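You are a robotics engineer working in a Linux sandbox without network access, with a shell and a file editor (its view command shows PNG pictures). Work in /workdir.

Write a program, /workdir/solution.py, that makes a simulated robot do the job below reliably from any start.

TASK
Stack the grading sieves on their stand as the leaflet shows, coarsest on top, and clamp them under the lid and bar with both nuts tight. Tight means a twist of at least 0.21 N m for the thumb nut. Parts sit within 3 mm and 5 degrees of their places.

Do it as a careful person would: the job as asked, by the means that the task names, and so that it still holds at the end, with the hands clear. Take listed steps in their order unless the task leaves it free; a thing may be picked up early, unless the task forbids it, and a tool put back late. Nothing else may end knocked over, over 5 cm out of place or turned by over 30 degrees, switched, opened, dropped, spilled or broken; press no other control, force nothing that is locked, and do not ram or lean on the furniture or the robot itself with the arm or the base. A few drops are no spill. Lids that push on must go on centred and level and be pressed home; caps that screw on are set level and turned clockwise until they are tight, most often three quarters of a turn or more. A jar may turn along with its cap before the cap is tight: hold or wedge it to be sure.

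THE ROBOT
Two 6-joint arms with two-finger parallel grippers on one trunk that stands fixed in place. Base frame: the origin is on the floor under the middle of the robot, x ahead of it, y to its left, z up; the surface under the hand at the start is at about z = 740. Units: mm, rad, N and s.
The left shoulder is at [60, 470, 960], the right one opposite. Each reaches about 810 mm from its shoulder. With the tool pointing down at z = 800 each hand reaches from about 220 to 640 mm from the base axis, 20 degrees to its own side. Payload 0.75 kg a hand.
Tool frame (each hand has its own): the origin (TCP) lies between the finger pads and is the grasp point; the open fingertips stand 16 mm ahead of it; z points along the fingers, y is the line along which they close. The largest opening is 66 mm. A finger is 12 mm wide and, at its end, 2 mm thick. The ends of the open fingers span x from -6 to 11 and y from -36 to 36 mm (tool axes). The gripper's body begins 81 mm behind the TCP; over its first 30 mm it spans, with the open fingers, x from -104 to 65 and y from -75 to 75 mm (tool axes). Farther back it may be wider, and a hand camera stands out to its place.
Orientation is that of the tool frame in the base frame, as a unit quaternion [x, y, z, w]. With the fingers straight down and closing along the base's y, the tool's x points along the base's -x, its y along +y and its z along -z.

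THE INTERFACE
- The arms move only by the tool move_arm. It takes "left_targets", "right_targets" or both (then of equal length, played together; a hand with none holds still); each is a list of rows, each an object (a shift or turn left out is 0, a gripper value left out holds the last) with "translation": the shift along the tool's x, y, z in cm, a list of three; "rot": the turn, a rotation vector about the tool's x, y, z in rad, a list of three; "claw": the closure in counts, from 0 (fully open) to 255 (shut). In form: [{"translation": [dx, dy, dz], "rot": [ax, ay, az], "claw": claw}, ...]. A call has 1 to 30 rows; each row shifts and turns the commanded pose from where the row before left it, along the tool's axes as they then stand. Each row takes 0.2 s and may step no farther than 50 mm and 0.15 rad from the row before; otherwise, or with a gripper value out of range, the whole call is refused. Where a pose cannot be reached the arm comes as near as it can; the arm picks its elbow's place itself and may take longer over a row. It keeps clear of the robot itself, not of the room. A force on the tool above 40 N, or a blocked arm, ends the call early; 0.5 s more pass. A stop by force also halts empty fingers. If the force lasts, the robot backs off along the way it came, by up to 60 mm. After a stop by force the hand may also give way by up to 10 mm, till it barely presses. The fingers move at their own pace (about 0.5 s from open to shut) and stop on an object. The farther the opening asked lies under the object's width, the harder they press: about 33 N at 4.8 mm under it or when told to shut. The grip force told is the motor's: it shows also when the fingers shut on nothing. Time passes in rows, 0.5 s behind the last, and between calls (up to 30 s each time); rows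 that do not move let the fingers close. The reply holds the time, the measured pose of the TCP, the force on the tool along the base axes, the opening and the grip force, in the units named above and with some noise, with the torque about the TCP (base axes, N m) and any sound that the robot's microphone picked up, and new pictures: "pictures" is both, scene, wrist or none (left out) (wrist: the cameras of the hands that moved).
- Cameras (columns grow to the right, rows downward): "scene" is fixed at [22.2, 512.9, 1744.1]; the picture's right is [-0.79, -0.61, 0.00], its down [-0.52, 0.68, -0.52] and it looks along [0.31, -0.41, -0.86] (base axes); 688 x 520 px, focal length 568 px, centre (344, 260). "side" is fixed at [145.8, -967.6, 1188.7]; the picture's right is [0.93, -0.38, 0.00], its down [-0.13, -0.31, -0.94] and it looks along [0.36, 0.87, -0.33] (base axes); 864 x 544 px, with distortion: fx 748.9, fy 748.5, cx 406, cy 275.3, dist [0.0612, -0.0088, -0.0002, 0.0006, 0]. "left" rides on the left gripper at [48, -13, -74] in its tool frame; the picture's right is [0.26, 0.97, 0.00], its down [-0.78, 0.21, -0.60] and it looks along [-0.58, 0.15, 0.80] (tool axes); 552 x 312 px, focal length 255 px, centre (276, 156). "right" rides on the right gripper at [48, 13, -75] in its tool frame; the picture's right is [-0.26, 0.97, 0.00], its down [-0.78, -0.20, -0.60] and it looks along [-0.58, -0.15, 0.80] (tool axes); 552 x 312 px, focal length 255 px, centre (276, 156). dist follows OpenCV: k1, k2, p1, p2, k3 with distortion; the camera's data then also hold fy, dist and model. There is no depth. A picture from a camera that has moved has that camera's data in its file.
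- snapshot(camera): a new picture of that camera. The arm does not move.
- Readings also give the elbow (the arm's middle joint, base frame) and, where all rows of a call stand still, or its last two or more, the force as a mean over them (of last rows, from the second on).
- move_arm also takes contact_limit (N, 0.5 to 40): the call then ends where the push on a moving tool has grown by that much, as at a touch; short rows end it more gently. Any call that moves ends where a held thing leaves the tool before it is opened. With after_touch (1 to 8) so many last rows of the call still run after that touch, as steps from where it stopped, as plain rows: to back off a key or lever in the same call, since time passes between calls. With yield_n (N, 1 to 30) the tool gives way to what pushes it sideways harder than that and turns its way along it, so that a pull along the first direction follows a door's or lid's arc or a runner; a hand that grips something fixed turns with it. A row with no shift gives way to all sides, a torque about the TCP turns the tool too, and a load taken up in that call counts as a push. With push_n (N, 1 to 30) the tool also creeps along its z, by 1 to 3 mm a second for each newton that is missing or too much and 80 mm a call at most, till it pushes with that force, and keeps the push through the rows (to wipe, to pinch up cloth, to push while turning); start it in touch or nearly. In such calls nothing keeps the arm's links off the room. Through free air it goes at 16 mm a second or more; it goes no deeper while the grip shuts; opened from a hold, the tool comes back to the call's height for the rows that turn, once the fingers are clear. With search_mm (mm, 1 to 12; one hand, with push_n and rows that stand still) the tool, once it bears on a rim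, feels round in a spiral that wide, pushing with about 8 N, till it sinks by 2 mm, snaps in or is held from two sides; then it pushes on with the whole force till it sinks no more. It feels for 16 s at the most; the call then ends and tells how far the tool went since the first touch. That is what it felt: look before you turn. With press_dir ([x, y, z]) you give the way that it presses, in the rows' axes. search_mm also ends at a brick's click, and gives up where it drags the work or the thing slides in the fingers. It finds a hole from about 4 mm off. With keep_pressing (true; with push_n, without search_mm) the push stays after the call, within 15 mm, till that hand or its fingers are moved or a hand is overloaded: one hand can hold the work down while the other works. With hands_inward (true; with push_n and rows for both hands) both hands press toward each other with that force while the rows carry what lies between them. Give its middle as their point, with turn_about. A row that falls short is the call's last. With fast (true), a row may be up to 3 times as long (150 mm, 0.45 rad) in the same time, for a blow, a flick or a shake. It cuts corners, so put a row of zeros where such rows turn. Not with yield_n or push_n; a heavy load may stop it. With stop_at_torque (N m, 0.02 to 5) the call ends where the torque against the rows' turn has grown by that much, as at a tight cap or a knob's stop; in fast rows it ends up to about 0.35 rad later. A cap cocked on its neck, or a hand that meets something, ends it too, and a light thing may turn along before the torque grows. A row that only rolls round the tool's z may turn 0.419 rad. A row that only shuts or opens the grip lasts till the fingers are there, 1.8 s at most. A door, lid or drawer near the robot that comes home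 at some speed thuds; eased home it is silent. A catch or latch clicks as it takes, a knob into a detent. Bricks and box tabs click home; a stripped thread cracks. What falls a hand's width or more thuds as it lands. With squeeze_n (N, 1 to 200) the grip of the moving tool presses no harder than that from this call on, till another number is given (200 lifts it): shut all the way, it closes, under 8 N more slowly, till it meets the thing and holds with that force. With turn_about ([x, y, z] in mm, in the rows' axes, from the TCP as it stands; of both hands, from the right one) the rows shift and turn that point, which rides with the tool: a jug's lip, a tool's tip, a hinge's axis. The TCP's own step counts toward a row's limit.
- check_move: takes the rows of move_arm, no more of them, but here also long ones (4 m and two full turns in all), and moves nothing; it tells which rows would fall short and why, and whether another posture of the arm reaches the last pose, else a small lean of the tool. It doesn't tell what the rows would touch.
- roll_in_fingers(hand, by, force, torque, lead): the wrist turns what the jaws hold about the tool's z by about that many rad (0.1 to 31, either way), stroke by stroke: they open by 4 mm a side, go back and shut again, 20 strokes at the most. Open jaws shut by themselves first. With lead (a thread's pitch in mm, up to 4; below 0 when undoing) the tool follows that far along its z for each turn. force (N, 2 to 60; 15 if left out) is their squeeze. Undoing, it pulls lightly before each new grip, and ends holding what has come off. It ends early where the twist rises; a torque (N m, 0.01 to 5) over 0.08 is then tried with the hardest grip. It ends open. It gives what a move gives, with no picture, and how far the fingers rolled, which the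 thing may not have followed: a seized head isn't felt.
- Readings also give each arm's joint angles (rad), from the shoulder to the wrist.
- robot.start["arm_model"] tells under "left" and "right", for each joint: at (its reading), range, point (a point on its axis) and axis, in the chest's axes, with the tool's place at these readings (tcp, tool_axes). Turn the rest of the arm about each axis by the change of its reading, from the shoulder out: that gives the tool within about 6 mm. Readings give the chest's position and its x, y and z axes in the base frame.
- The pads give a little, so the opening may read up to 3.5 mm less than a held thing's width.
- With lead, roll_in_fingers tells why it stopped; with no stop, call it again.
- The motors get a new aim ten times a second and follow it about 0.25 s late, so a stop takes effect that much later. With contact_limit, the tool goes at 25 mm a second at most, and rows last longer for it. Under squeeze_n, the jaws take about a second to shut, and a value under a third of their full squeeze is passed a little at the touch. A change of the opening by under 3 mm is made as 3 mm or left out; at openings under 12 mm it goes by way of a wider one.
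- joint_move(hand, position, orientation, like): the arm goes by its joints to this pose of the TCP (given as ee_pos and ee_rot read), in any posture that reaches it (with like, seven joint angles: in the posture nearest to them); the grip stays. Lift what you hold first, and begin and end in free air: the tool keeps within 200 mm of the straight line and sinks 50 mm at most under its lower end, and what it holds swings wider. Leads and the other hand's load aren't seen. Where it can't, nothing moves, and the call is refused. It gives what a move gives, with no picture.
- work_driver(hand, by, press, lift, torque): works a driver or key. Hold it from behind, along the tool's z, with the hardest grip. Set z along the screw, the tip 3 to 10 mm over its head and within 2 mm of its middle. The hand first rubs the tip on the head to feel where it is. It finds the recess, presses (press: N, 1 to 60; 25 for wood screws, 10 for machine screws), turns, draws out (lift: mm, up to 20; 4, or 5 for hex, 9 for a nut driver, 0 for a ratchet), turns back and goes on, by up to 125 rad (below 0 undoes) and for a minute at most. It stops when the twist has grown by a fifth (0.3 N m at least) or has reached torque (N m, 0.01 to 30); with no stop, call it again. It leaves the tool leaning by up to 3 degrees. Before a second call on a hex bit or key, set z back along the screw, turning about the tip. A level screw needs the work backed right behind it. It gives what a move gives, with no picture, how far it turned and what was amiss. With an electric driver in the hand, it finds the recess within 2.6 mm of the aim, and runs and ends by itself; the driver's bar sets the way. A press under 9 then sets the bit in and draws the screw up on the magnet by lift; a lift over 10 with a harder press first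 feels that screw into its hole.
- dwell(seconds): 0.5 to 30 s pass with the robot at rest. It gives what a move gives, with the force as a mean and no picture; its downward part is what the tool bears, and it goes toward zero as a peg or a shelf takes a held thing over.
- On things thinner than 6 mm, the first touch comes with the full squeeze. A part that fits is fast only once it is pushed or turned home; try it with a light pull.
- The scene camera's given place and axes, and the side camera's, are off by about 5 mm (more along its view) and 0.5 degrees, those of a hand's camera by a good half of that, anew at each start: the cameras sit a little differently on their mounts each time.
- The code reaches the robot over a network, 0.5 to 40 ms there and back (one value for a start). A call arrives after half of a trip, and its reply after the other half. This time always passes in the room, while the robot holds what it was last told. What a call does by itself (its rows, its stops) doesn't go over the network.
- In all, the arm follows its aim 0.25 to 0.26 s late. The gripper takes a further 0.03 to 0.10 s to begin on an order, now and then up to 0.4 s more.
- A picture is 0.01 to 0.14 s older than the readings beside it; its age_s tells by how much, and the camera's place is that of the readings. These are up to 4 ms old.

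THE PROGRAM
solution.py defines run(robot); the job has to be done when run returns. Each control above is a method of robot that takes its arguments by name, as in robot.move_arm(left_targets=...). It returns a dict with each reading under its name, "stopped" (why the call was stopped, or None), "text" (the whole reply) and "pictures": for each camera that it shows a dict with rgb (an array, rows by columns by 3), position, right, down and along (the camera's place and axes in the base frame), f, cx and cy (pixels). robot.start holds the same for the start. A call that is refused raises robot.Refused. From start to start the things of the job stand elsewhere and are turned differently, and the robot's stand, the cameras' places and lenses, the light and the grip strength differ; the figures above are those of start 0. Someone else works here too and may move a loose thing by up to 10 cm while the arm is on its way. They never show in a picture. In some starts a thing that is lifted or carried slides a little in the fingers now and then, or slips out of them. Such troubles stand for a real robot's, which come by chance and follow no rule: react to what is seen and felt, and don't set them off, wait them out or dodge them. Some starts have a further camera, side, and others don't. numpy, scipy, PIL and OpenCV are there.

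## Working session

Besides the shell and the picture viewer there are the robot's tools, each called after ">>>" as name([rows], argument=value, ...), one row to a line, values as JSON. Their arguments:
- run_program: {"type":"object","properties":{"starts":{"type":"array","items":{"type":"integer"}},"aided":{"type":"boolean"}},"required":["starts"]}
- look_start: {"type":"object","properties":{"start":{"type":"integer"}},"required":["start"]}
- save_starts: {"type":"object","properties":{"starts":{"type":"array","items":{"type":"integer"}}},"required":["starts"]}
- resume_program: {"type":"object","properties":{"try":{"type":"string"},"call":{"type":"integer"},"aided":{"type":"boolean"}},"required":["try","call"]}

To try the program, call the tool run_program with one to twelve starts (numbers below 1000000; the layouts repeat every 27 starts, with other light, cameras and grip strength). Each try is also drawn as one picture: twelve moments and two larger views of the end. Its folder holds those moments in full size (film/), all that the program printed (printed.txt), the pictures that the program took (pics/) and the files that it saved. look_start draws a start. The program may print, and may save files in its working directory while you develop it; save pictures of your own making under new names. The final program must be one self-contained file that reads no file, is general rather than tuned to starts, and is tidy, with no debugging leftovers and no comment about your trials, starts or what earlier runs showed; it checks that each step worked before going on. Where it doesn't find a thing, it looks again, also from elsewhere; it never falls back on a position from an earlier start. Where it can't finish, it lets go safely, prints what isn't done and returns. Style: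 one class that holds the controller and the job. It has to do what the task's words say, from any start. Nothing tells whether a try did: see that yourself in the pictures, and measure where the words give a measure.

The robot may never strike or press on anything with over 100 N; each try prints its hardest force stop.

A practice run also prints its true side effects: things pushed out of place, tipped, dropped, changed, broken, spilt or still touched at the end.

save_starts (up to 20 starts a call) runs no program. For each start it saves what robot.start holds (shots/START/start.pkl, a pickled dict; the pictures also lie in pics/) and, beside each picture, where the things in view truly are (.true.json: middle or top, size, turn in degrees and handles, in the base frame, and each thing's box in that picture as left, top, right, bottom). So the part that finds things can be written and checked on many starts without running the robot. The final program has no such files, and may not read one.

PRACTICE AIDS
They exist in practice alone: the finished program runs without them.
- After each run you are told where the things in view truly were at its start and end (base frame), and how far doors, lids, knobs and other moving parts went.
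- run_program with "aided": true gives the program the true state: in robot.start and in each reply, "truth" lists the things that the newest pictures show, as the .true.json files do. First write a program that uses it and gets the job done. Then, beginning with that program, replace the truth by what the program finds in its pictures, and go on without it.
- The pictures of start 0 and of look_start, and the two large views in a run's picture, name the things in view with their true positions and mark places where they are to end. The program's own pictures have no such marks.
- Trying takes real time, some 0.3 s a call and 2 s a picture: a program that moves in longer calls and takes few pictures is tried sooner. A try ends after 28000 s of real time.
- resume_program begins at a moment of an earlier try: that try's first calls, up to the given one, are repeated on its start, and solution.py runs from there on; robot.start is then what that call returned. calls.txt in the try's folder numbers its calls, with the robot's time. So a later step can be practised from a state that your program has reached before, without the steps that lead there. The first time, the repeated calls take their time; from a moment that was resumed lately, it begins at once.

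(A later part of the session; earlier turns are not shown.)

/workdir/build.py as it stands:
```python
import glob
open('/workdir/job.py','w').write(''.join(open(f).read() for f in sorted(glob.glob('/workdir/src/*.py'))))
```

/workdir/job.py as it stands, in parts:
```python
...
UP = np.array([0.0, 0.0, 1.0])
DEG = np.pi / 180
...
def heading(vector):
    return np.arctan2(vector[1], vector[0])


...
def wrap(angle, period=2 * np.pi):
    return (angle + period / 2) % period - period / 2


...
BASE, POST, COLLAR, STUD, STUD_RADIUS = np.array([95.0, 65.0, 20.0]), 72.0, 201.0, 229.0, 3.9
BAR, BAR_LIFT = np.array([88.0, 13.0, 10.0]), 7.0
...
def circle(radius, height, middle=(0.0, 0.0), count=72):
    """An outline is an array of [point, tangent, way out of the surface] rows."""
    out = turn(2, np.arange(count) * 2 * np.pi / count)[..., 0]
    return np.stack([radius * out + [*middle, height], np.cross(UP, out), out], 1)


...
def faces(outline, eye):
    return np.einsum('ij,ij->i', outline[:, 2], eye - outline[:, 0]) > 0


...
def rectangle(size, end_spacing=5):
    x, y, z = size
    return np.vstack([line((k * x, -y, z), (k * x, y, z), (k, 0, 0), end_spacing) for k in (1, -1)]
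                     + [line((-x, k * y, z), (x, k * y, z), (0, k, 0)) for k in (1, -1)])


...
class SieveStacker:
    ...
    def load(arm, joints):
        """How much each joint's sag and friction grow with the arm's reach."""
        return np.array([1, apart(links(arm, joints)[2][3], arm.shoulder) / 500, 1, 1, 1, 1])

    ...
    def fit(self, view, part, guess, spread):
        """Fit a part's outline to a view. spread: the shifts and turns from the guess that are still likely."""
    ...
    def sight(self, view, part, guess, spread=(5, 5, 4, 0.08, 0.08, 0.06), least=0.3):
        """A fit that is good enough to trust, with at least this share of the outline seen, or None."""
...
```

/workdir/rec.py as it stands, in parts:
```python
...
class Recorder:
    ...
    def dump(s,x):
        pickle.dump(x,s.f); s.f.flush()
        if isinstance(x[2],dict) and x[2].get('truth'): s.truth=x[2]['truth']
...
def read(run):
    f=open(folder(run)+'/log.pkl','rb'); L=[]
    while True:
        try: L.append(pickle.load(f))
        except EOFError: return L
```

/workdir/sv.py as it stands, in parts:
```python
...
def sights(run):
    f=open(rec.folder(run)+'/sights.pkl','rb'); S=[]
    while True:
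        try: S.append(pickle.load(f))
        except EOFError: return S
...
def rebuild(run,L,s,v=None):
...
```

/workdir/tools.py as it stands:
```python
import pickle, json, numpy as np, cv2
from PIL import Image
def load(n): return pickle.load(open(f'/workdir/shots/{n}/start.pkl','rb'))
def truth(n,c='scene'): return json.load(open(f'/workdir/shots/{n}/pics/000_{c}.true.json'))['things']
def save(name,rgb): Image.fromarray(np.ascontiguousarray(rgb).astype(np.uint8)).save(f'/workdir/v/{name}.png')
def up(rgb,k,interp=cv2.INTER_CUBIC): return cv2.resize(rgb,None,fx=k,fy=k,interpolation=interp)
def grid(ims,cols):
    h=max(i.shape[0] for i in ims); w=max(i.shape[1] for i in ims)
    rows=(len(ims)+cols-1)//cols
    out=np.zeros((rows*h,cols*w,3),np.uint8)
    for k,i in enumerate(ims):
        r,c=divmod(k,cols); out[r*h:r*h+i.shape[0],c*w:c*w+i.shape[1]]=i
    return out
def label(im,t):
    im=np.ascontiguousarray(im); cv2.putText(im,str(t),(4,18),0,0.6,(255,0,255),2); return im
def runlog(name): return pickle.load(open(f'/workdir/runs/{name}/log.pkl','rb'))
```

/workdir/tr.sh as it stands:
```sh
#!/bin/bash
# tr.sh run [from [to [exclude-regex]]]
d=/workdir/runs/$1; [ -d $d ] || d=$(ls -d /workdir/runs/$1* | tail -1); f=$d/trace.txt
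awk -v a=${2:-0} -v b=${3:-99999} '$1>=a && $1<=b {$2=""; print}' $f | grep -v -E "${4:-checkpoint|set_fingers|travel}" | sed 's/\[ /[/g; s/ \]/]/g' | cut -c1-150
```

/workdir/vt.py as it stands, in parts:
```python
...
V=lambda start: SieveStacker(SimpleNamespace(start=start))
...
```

View /workdir/v/a.png

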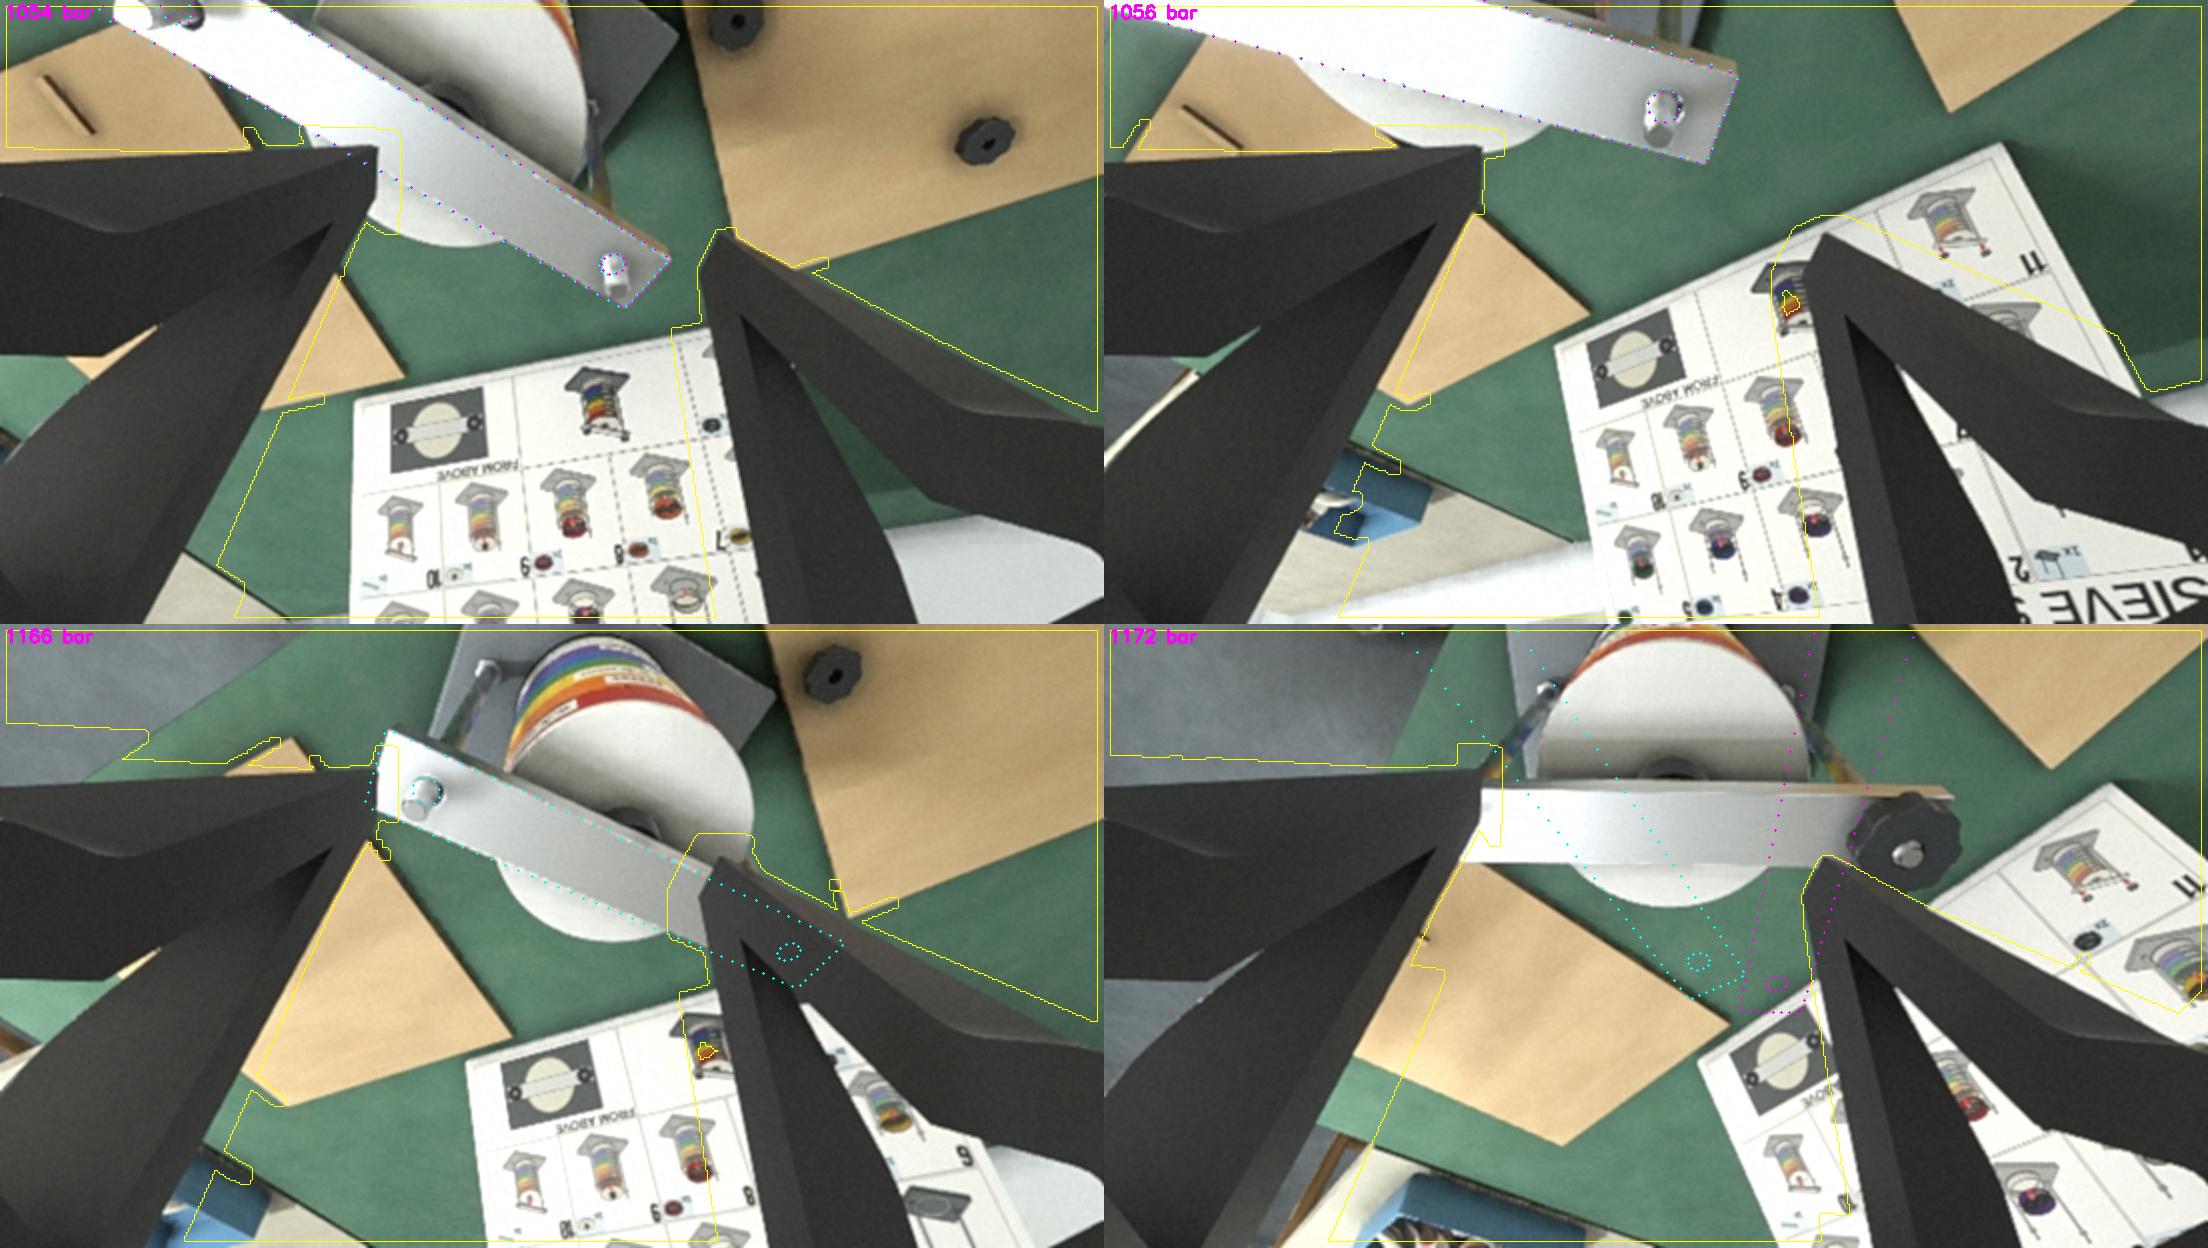

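```bash
cd /workdir; export OMP_NUM_THREADS=1; cat vt.py | head -40; cat t48.py; cat > t50.py <<'E'
"collect views with the bar on the stack or in hand over the stack"
from sv import *
import glob,pickle
out=[]
for d in sorted(glob.glob('runs/026_*')):
    run=d.split('/')[1]; L=rec.read(run); S=sights(run); v=None; seen=set()
    for s in S:
        if s[2]=='bar' and s[0] not in seen:
            seen.add(s[0])
            v,w=rebuild(run,L,s,v)
            T=[t for t in w.truth if t['name'].split()[-1]=='bar']
            if not T: continue
            out.append(dict(run=run,n=s[0],rgb=np.uint8(w.rgb.clip(0,255)),free=np.packbits(w.free),eye=w.eye,axes=w.axes,focal=w.focal,centre=w.centre,guess=s[6],res=s[7],truth=T[0]))
    del L
pickle.dump(out,open('v/bars.pkl','wb')); print(len(out))
E
python t50.py
```

```text
"vision test bench"
import rec, tools, time, sys
from tools import save, grid, label, up
exec(open('/workdir/build.py').read()); exec(compile(open('/workdir/job.py').read(),'/workdir/job.py','exec')); np.set_printoptions(suppress=True,precision=1,linewidth=200)
V=lambda start: SieveStacker(SimpleNamespace(start=start))
COL=np.array([[40,90,60],[220,180,130],[128,128,128],[150,60,200],[40,80,230],[0,220,0],[240,220,0],[255,130,0],[230,0,0]],'u1')
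def views_of(run):
    L=rec.read(run); v=V(L[0][2]); out=[]
    for n,k,r in L:
        if 'left_width' in r: v.now=r
        for c in r['pictures']:
            if c!='side': w=v.develop(r,c); w.name=c; out.append(w)
    T={(t['name'],tuple(t['centre'])):t for n,k,r in L for t in r.get('truth',[])}
    return v,out,list(T.values())
def overlay(v,view,part,pose,im,k,col=(255,0,255)):
    for t,o in outlines(part,pose.axes.T@(view.eye-pose.place)):
        for u in (v.project(view,o[:,0]@pose.axes.T+pose.place)[0]+.5)*k-.5:
            if abs(u).max()<5000: cv2.circle(im,tuple(int(round(a)) for a in u),0 if k<2 else 1,col,-1)
HALF=dict(sieve=14.5,pan=14.5,lid=12.5,bar=5,nut=8,stand=114.5)
def error(T,part):
    if part.place is None: return None
    c=part.place+HALF[part.kind]*(part.axes[:,2] if part.kind!='stand' else UP)
    T=[t for t in T if t['name'].split()[-1]==part.kind]
    if not T: return None
    t=min(T,key=lambda t:apart(t['centre'],c)); return c-t['centre'],t
def roomimage(v):
    r=v.room; im=np.zeros(r.inside.shape+(3,),'u1'); im[r.inside>0]=(40,90,60); im[r.on_board>0]=(220,180,130); im[r.taken]//=2; im[...,2]=np.where(r.height>0,(r.height-740).clip(0,255),im[...,2]); im[r.walls<0]=(90,0,0)
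    cells=np.dstack([GRID_X,GRID_Y])
    for p in v.things(): im[prism_gap(cells,footprint(p))[...,0]<0]=COL[LABELS.index(p.name)] if p.kind=='sieve' else (255,255,255) if p.kind!='nut' else (255,0,255)
    return im[::-1,::-1]
"bench for the stud tip fit"
from sv import *
D=pickle.load(open('v/studs.pkl','rb')); ims=[]; v=V(tools.load(0)); tip=v.new_part('tip','tip'); E=[]
for d in D:
    w=d['w']; w.rgb=w.rgb.astype('f4'); p,a=d['bar']; g=p+d['side']*POST*a[:,0]+10*UP
    fits=[v.sight(w,tip,SimpleNamespace(place=g+[x,y,0],axes=np.eye(3)),(2,2,.3,.003,.003,.003),.4) for x in(-4,0,4) for y in(-4,0,4)]
    fits=sorted(filter(None,fits),key=lambda f:-f.share); f=fits[0] if fits else None
    second=next((x.share for x in fits if apart(x.place,f.place)>1.2),0)
    ex=unit(w.tool[:,0]*[1,1,0]); ey=np.cross(ex,UP)*w.arm.sign; T=lambda e:np.array([e@ex,e@ey])
    if d['after'] is not None and f: E.append(np.r_[T(g-d['after']),T(f.place-d['after'])])
    if not f or f.share<.7 or second>f.share-.1 or d['after'] is not None and apart(f.place,d['after'])>2: print(d['run'],d['n'],f and '%.2f/%.2f'%(f.share,second),E[-1] if d['after'] is not None else '')
    u=v.project(w,g+9*UP)[0]; u=np.clip(u,32,[520,280]).astype(int); im=up(w.raw,4).copy()
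    if f: overlay(v,w,tip,f,im,4)
    ims.append(label(im[4*(u[1]-32):4*(u[1]+32),4*(u[0]-25):4*(u[0]+25)].copy(),d['run'][-2:]+' %d'%d['n']))
E=np.array(E); print(len(E),'median',np.median(E,0),'mad',1.48*np.median(abs(E-np.median(E,0)),0),'std',E.std(0))
save('a',grid(ims[-40:],10))
262
```

```bash
cd /workdir; export OMP_NUM_THREADS=1; cat > t51.py <<'E'
"bench: bar edge tests"
from sv import *
import vt
D=pickle.load(open('v/bars.pkl','rb')); v=V(tools.load(0)); bar=v.layers[-1]
G=v.sight.__func__.__globals__; base=G['outlines']
def variant(far,near,holes):
    def o(part,eye):
        top=rectangle(BAR,3)
        return [(far,top[~faces(top,eye)]),(near,top[faces(top,eye)])]+[(holes,circle(4.2,BAR[2],(x,0),10)) for x in (POST,-POST) if holes]
    return o
VAR={'now':('grey','light','dark'),'gd':('grey or dark','light','dark'),'gdl':('grey or dark or light','light','dark'),'gl':('grey or light','light','dark'),'all':('grey or dark or light','light or dark','dark')}
rng=np.random.default_rng(0); R={k:[] for k in VAR}; cls=[]
for d in D:
    w=SimpleNamespace(rgb=d['rgb'].astype('f4'),free=np.unpackbits(d['free']).reshape(d['rgb'].shape[:2]),eye=d['eye'],axes=d['axes'],focal=d['focal'],centre=d['centre'],arm=None)
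    t=d['truth']; ref=d['res'] or d['guess']; 
    if d['n']<50: continue
    c='table' if t['centre'][2]<765 else 'stack' if abs(t['centre'][2]-946)<2.5 else 'air'; cls.append(c)
    g=SimpleNamespace(place=d['guess'][0]+rng.normal(size=3)*[1.5,1.5,.5],axes=d['guess'][1])
    for k,a in VAR.items():
        G['outlines']=variant(*a); f=v.fit(w,bar,g,(4,4,2,.03,.03,.04))
        R[k].append([f.match,f.share,np.degrees(wrap(heading(f.axes[:,0])-t['yaw']*DEG,np.pi)),*(f.axes.T@(f.place+5*f.axes[:,2]-t['centre'])-f.axes.T@(ref[0]+5*UP-t['centre']))] if f else [0]*6)
cls=np.array(cls)
for c in ('table','air','stack'):
    for k in VAR:
        r=np.array(R[k])[cls==c]; print(c,k,len(r),'match p5/p25/p50',*np.round(np.percentile(r[:,0],[5,25,50]),2),'share',*np.round(np.percentile(r[:,1],[5,25,50]),2),'low',(r[:,0]<.4).sum(),'yaw>1.2',(abs(r[:,2])>1.2).sum(),'along>2',(abs(r[:,3])>2).sum(),'across>1.5',(abs(r[:,4])>1.5).sum())
E
time python t51.py
```

```text
table now 70 match p5/p25/p50 0.95 1.0 1.0 share 0.67 0.69 0.71 low 0 yaw>1.2 0 along>2 1 across>1.5 0
table gd 70 match p5/p25/p50 0.95 1.0 1.0 share 0.67 0.69 0.71 low 0 yaw>1.2 0 along>2 1 across>1.5 0
table gdl 70 match p5/p25/p50 0.99 1.0 1.0 share 0.67 0.69 0.71 low 0 yaw>1.2 0 along>2 1 across>1.5 0
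table gl 70 match p5/p25/p50 0.98 1.0 1.0 share 0.67 0.69 0.71 low 0 yaw>1.2 0 along>2 2 across>1.5 0
table all 70 match p5/p25/p50 0.99 1.0 1.0 share 0.67 0.69 0.71 low 0 yaw>1.2 0 along>2 1 across>1.5 0
air now 95 match p5/p25/p50 0.33 0.58 0.79 share 0.13 0.22 0.29 low 10 yaw>1.2 6 along>2 13 across>1.5 2
air gd 95 match p5/p25/p50 0.54 0.77 0.88 share 0.21 0.29 0.34 low 2 yaw>1.2 3 along>2 15 across>1.5 2
air gdl 95 match p5/p25/p50 0.68 0.82 0.91 share 0.24 0.31 0.35 low 0 yaw>1.2 4 along>2 9 across>1.5 2
air gl 95 match p5/p25/p50 0.33 0.65 0.83 share 0.14 0.25 0.31 low 9 yaw>1.2 6 along>2 8 across>1.5 4
air all 95 match p5/p25/p50 0.67 0.84 0.93 share 0.25 0.33 0.35 low 0 yaw>1.2 3 along>2 11 across>1.5 2
stack now 96 match p5/p25/p50 0.35 0.52 0.63 share 0.17 0.25 0.38 low 12 yaw>1.2 12 along>2 19 across>1.5 8
stack gd 96 match p5/p25/p50 0.49 0.67 0.72 share 0.23 0.3 0.42 low 3 yaw>1.2 10 along>2 18 across>1.5 5
stack gdl 96 match p5/p25/p50 0.5 0.69 0.75 share 0.25 0.32 0.42 low 2 yaw>1.2 6 along>2 16 across>1.5 6
stack gl 96 match p5/p25/p50 0.31 0.55 0.67 share 0.17 0.27 0.38 low 12 yaw>1.2 12 along>2 17 across>1.5 11
stack all 96 match p5/p25/p50 0.53 0.72 0.77 share 0.25 0.32 0.42 low 2 yaw>1.2 2 along>2 20 across>1.5 6
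real	0m34.292s
user	0m33.844s
sys	0m0.126s
```

```bash
cd /workdir; export OMP_NUM_THREADS=1; GAIN=1.6 python sv.py 026_start39 5 55 872 874 912 949; ./tr.sh 026_start39 868 886 xxx; ./tr.sh 026_start39 909 913 xxx; python - <<'E'
import rec
L=rec.read('026_start39')
for n in (0,872,884,912,939,949,976):
    for t in L[n][2].get('truth',[]):
        if 'nut' in t['name']: print(n,{k:v for k,v in t.items() if k not in('box','boxes')})
E
```

```text
868  sight bar [376.7 59.2 940.7] d[-1. -0.6 -0.] t0.0 y33.9 m0.49 s0.20 err[-1.4 2.2 -0.3] T0/33.0
868  take second nut plan(left lean -10 strain 1.0)
869  set_fingers left 55.00 -> 55.00
871  travel left [294.1 451.5 839.8] miss [-1.7 -0.4 -0.9]
872  sight second nut [287.3 433.9 741.1] d[-0.2 1. 1.1] t0.0 y75.0 m0.49 s0.49 err[-3.7 1.9 -1.9] T35/180.0
872  sight second nut [286.3 433.1 742.3] d[-1.1 0.2 1.] t10.7 y75.2 m0.47 s0.47 err[-4. 2.4 -0.8] T35/180.0
874  sight second nut [287.7 433.6 741.5] d[0.4 -0.3 1.5] t0.0 y75.0 m0.44 s0.44 err[-3.3 1.6 -1.5] T35/180.0
874  sight second nut [288. 433.3 740.2] d[0.8 -0.6 -0.9] t9.0 y74.9 m0.49 s0.49 err[-2.8 2.5 -2.9] T35/180.0
874  grasp second nut plan(left lean -10 strain 1.0) 45
875  settle True 1 miss [1.2 -0.7 0.] [-0.2 -0.5 0.4] F [-0.9 0.6 4.6]
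882  STOPPED stopped in row 1 (left hand): the force on the tool passed its limit at 49 N (the readings are from after the stop); the commanded pose i
882  settle False 6 miss [-2.9 -0.4 -1.4] [0. 0.1 0.1] F [-2.6 0.7 7.8]
884  set_fingers left 0 -> 15.60
884  !! grasp RuntimeError('the fingers missed the second nut')
884  recover
885  set_fingers left 40.60 -> 40.60
886  settle True 0 miss [-1.4 -0.4 1.4] [-0.1 0.1 -0.] F [-1.3 -0.4 -6.8]
886  mount second nut
886  see_support second nut plan(left lean -10 strain 0.9)
909  sight bar [376.7 59. 941.6] d[-1. -0.7 -0.1] t0.0 y33.7 m0.47 s0.19 err[-1.3 2. 0.6] T0/33.0
909  take second nut plan(left lean -10 strain 0.9)
910  set_fingers left 55.00 -> 54.70
911  travel left [290.3 418.8 839.2] miss [-2.6 -0.5 0.5]
912  sight second nut NONE
912  sight second nut NONE
912  find second nut
913  set_fingers left 66 -> 65.50
0 {'name': 'thumb nut', 'centre': [291.0, 432.0, 751.0], 'size': [31.0, 31.0, 16.0], 'yaw': 179.0, 'tilt': 35, 'foot_top_z': [736.0, 767.0]}
0 {'name': 'thumb nut', 'centre': [347.0, 136.0, 748.0], 'size': [31.0, 31.0, 16.0], 'yaw': 53.0, 'tilt': 0, 'foot_top_z': [740.0, 756.0]}
872 {'name': 'thumb nut', 'centre': [291.0, 432.0, 751.0], 'size': [31.0, 31.0, 16.0], 'yaw': 180.0, 'tilt': 35, 'foot_top_z': [736.0, 766.0]}
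872 {'name': 'thumb nut', 'centre': [438.0, 96.0, 959.0], 'size': [31.0, 31.0, 16.0], 'yaw': 24.0, 'tilt': 0, 'foot_top_z': [951.0, 967.0]}
884 {'name': 'thumb nut', 'centre': [291.0, 422.0, 759.0], 'size': [31.0, 31.0, 16.0], 'yaw': 42.0, 'tilt': 94, 'foot_top_z': [741.0, 777.0]}
884 {'name': 'thumb nut', 'centre': [438.0, 96.0, 959.0], 'size': [31.0, 31.0, 16.0], 'yaw': 24.0, 'tilt': 0, 'foot_top_z': [951.0, 967.0]}
912 {'name': 'thumb nut', 'centre': [288.0, 414.0, 756.0], 'size': [31.0, 31.0, 16.0], 'yaw': 67.0, 'tilt': 90, 'foot_top_z': [734.0, 778.0]}
912 {'name': 'thumb nut', 'centre': [438.0, 96.0, 959.0], 'size': [31.0, 31.0, 16.0], 'yaw': 24.0, 'tilt': 0, 'foot_top_z': [951.0, 967.0]}
939 {'name': 'thumb nut', 'centre': [288.0, 414.0, 756.0], 'size': [31.0, 31.0, 16.0], 'yaw': 67.0, 'tilt': 90, 'foot_top_z': [734.0, 778.0]}
939 {'name': 'thumb nut', 'centre': [438.0, 96.0, 959.0], 'size': [31.0, 31.0, 16.0], 'yaw': 24.0, 'tilt': 0, 'foot_top_z': [951.0, 967.0]}
949 {'name': 'thumb nut', 'centre': [288.0, 414.0, 756.0], 'size': [31.0, 31.0, 16.0], 'yaw': 67.0, 'tilt': 90, 'foot_top_z': [734.0, 778.0]}
949 {'name': 'thumb nut', 'centre': [438.0, 96.0, 959.0], 'size': [31.0, 31.0, 16.0], 'yaw': 24.0, 'tilt': 0, 'foot_top_z': [951.0, 967.0]}
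976 {'name': 'thumb nut', 'centre': [288.0, 414.0, 756.0], 'size': [31.0, 31.0, 16.0], 'yaw': 67.0, 'tilt': 90, 'foot_top_z': [734.0, 778.0]}
976 {'name': 'thumb nut', 'centre': [438.0, 96.0, 959.0], 'size': [31.0, 31.0, 16.0], 'yaw': 24.0, 'tilt': 0, 'foot_top_z': [951.0, 967.0]}
```

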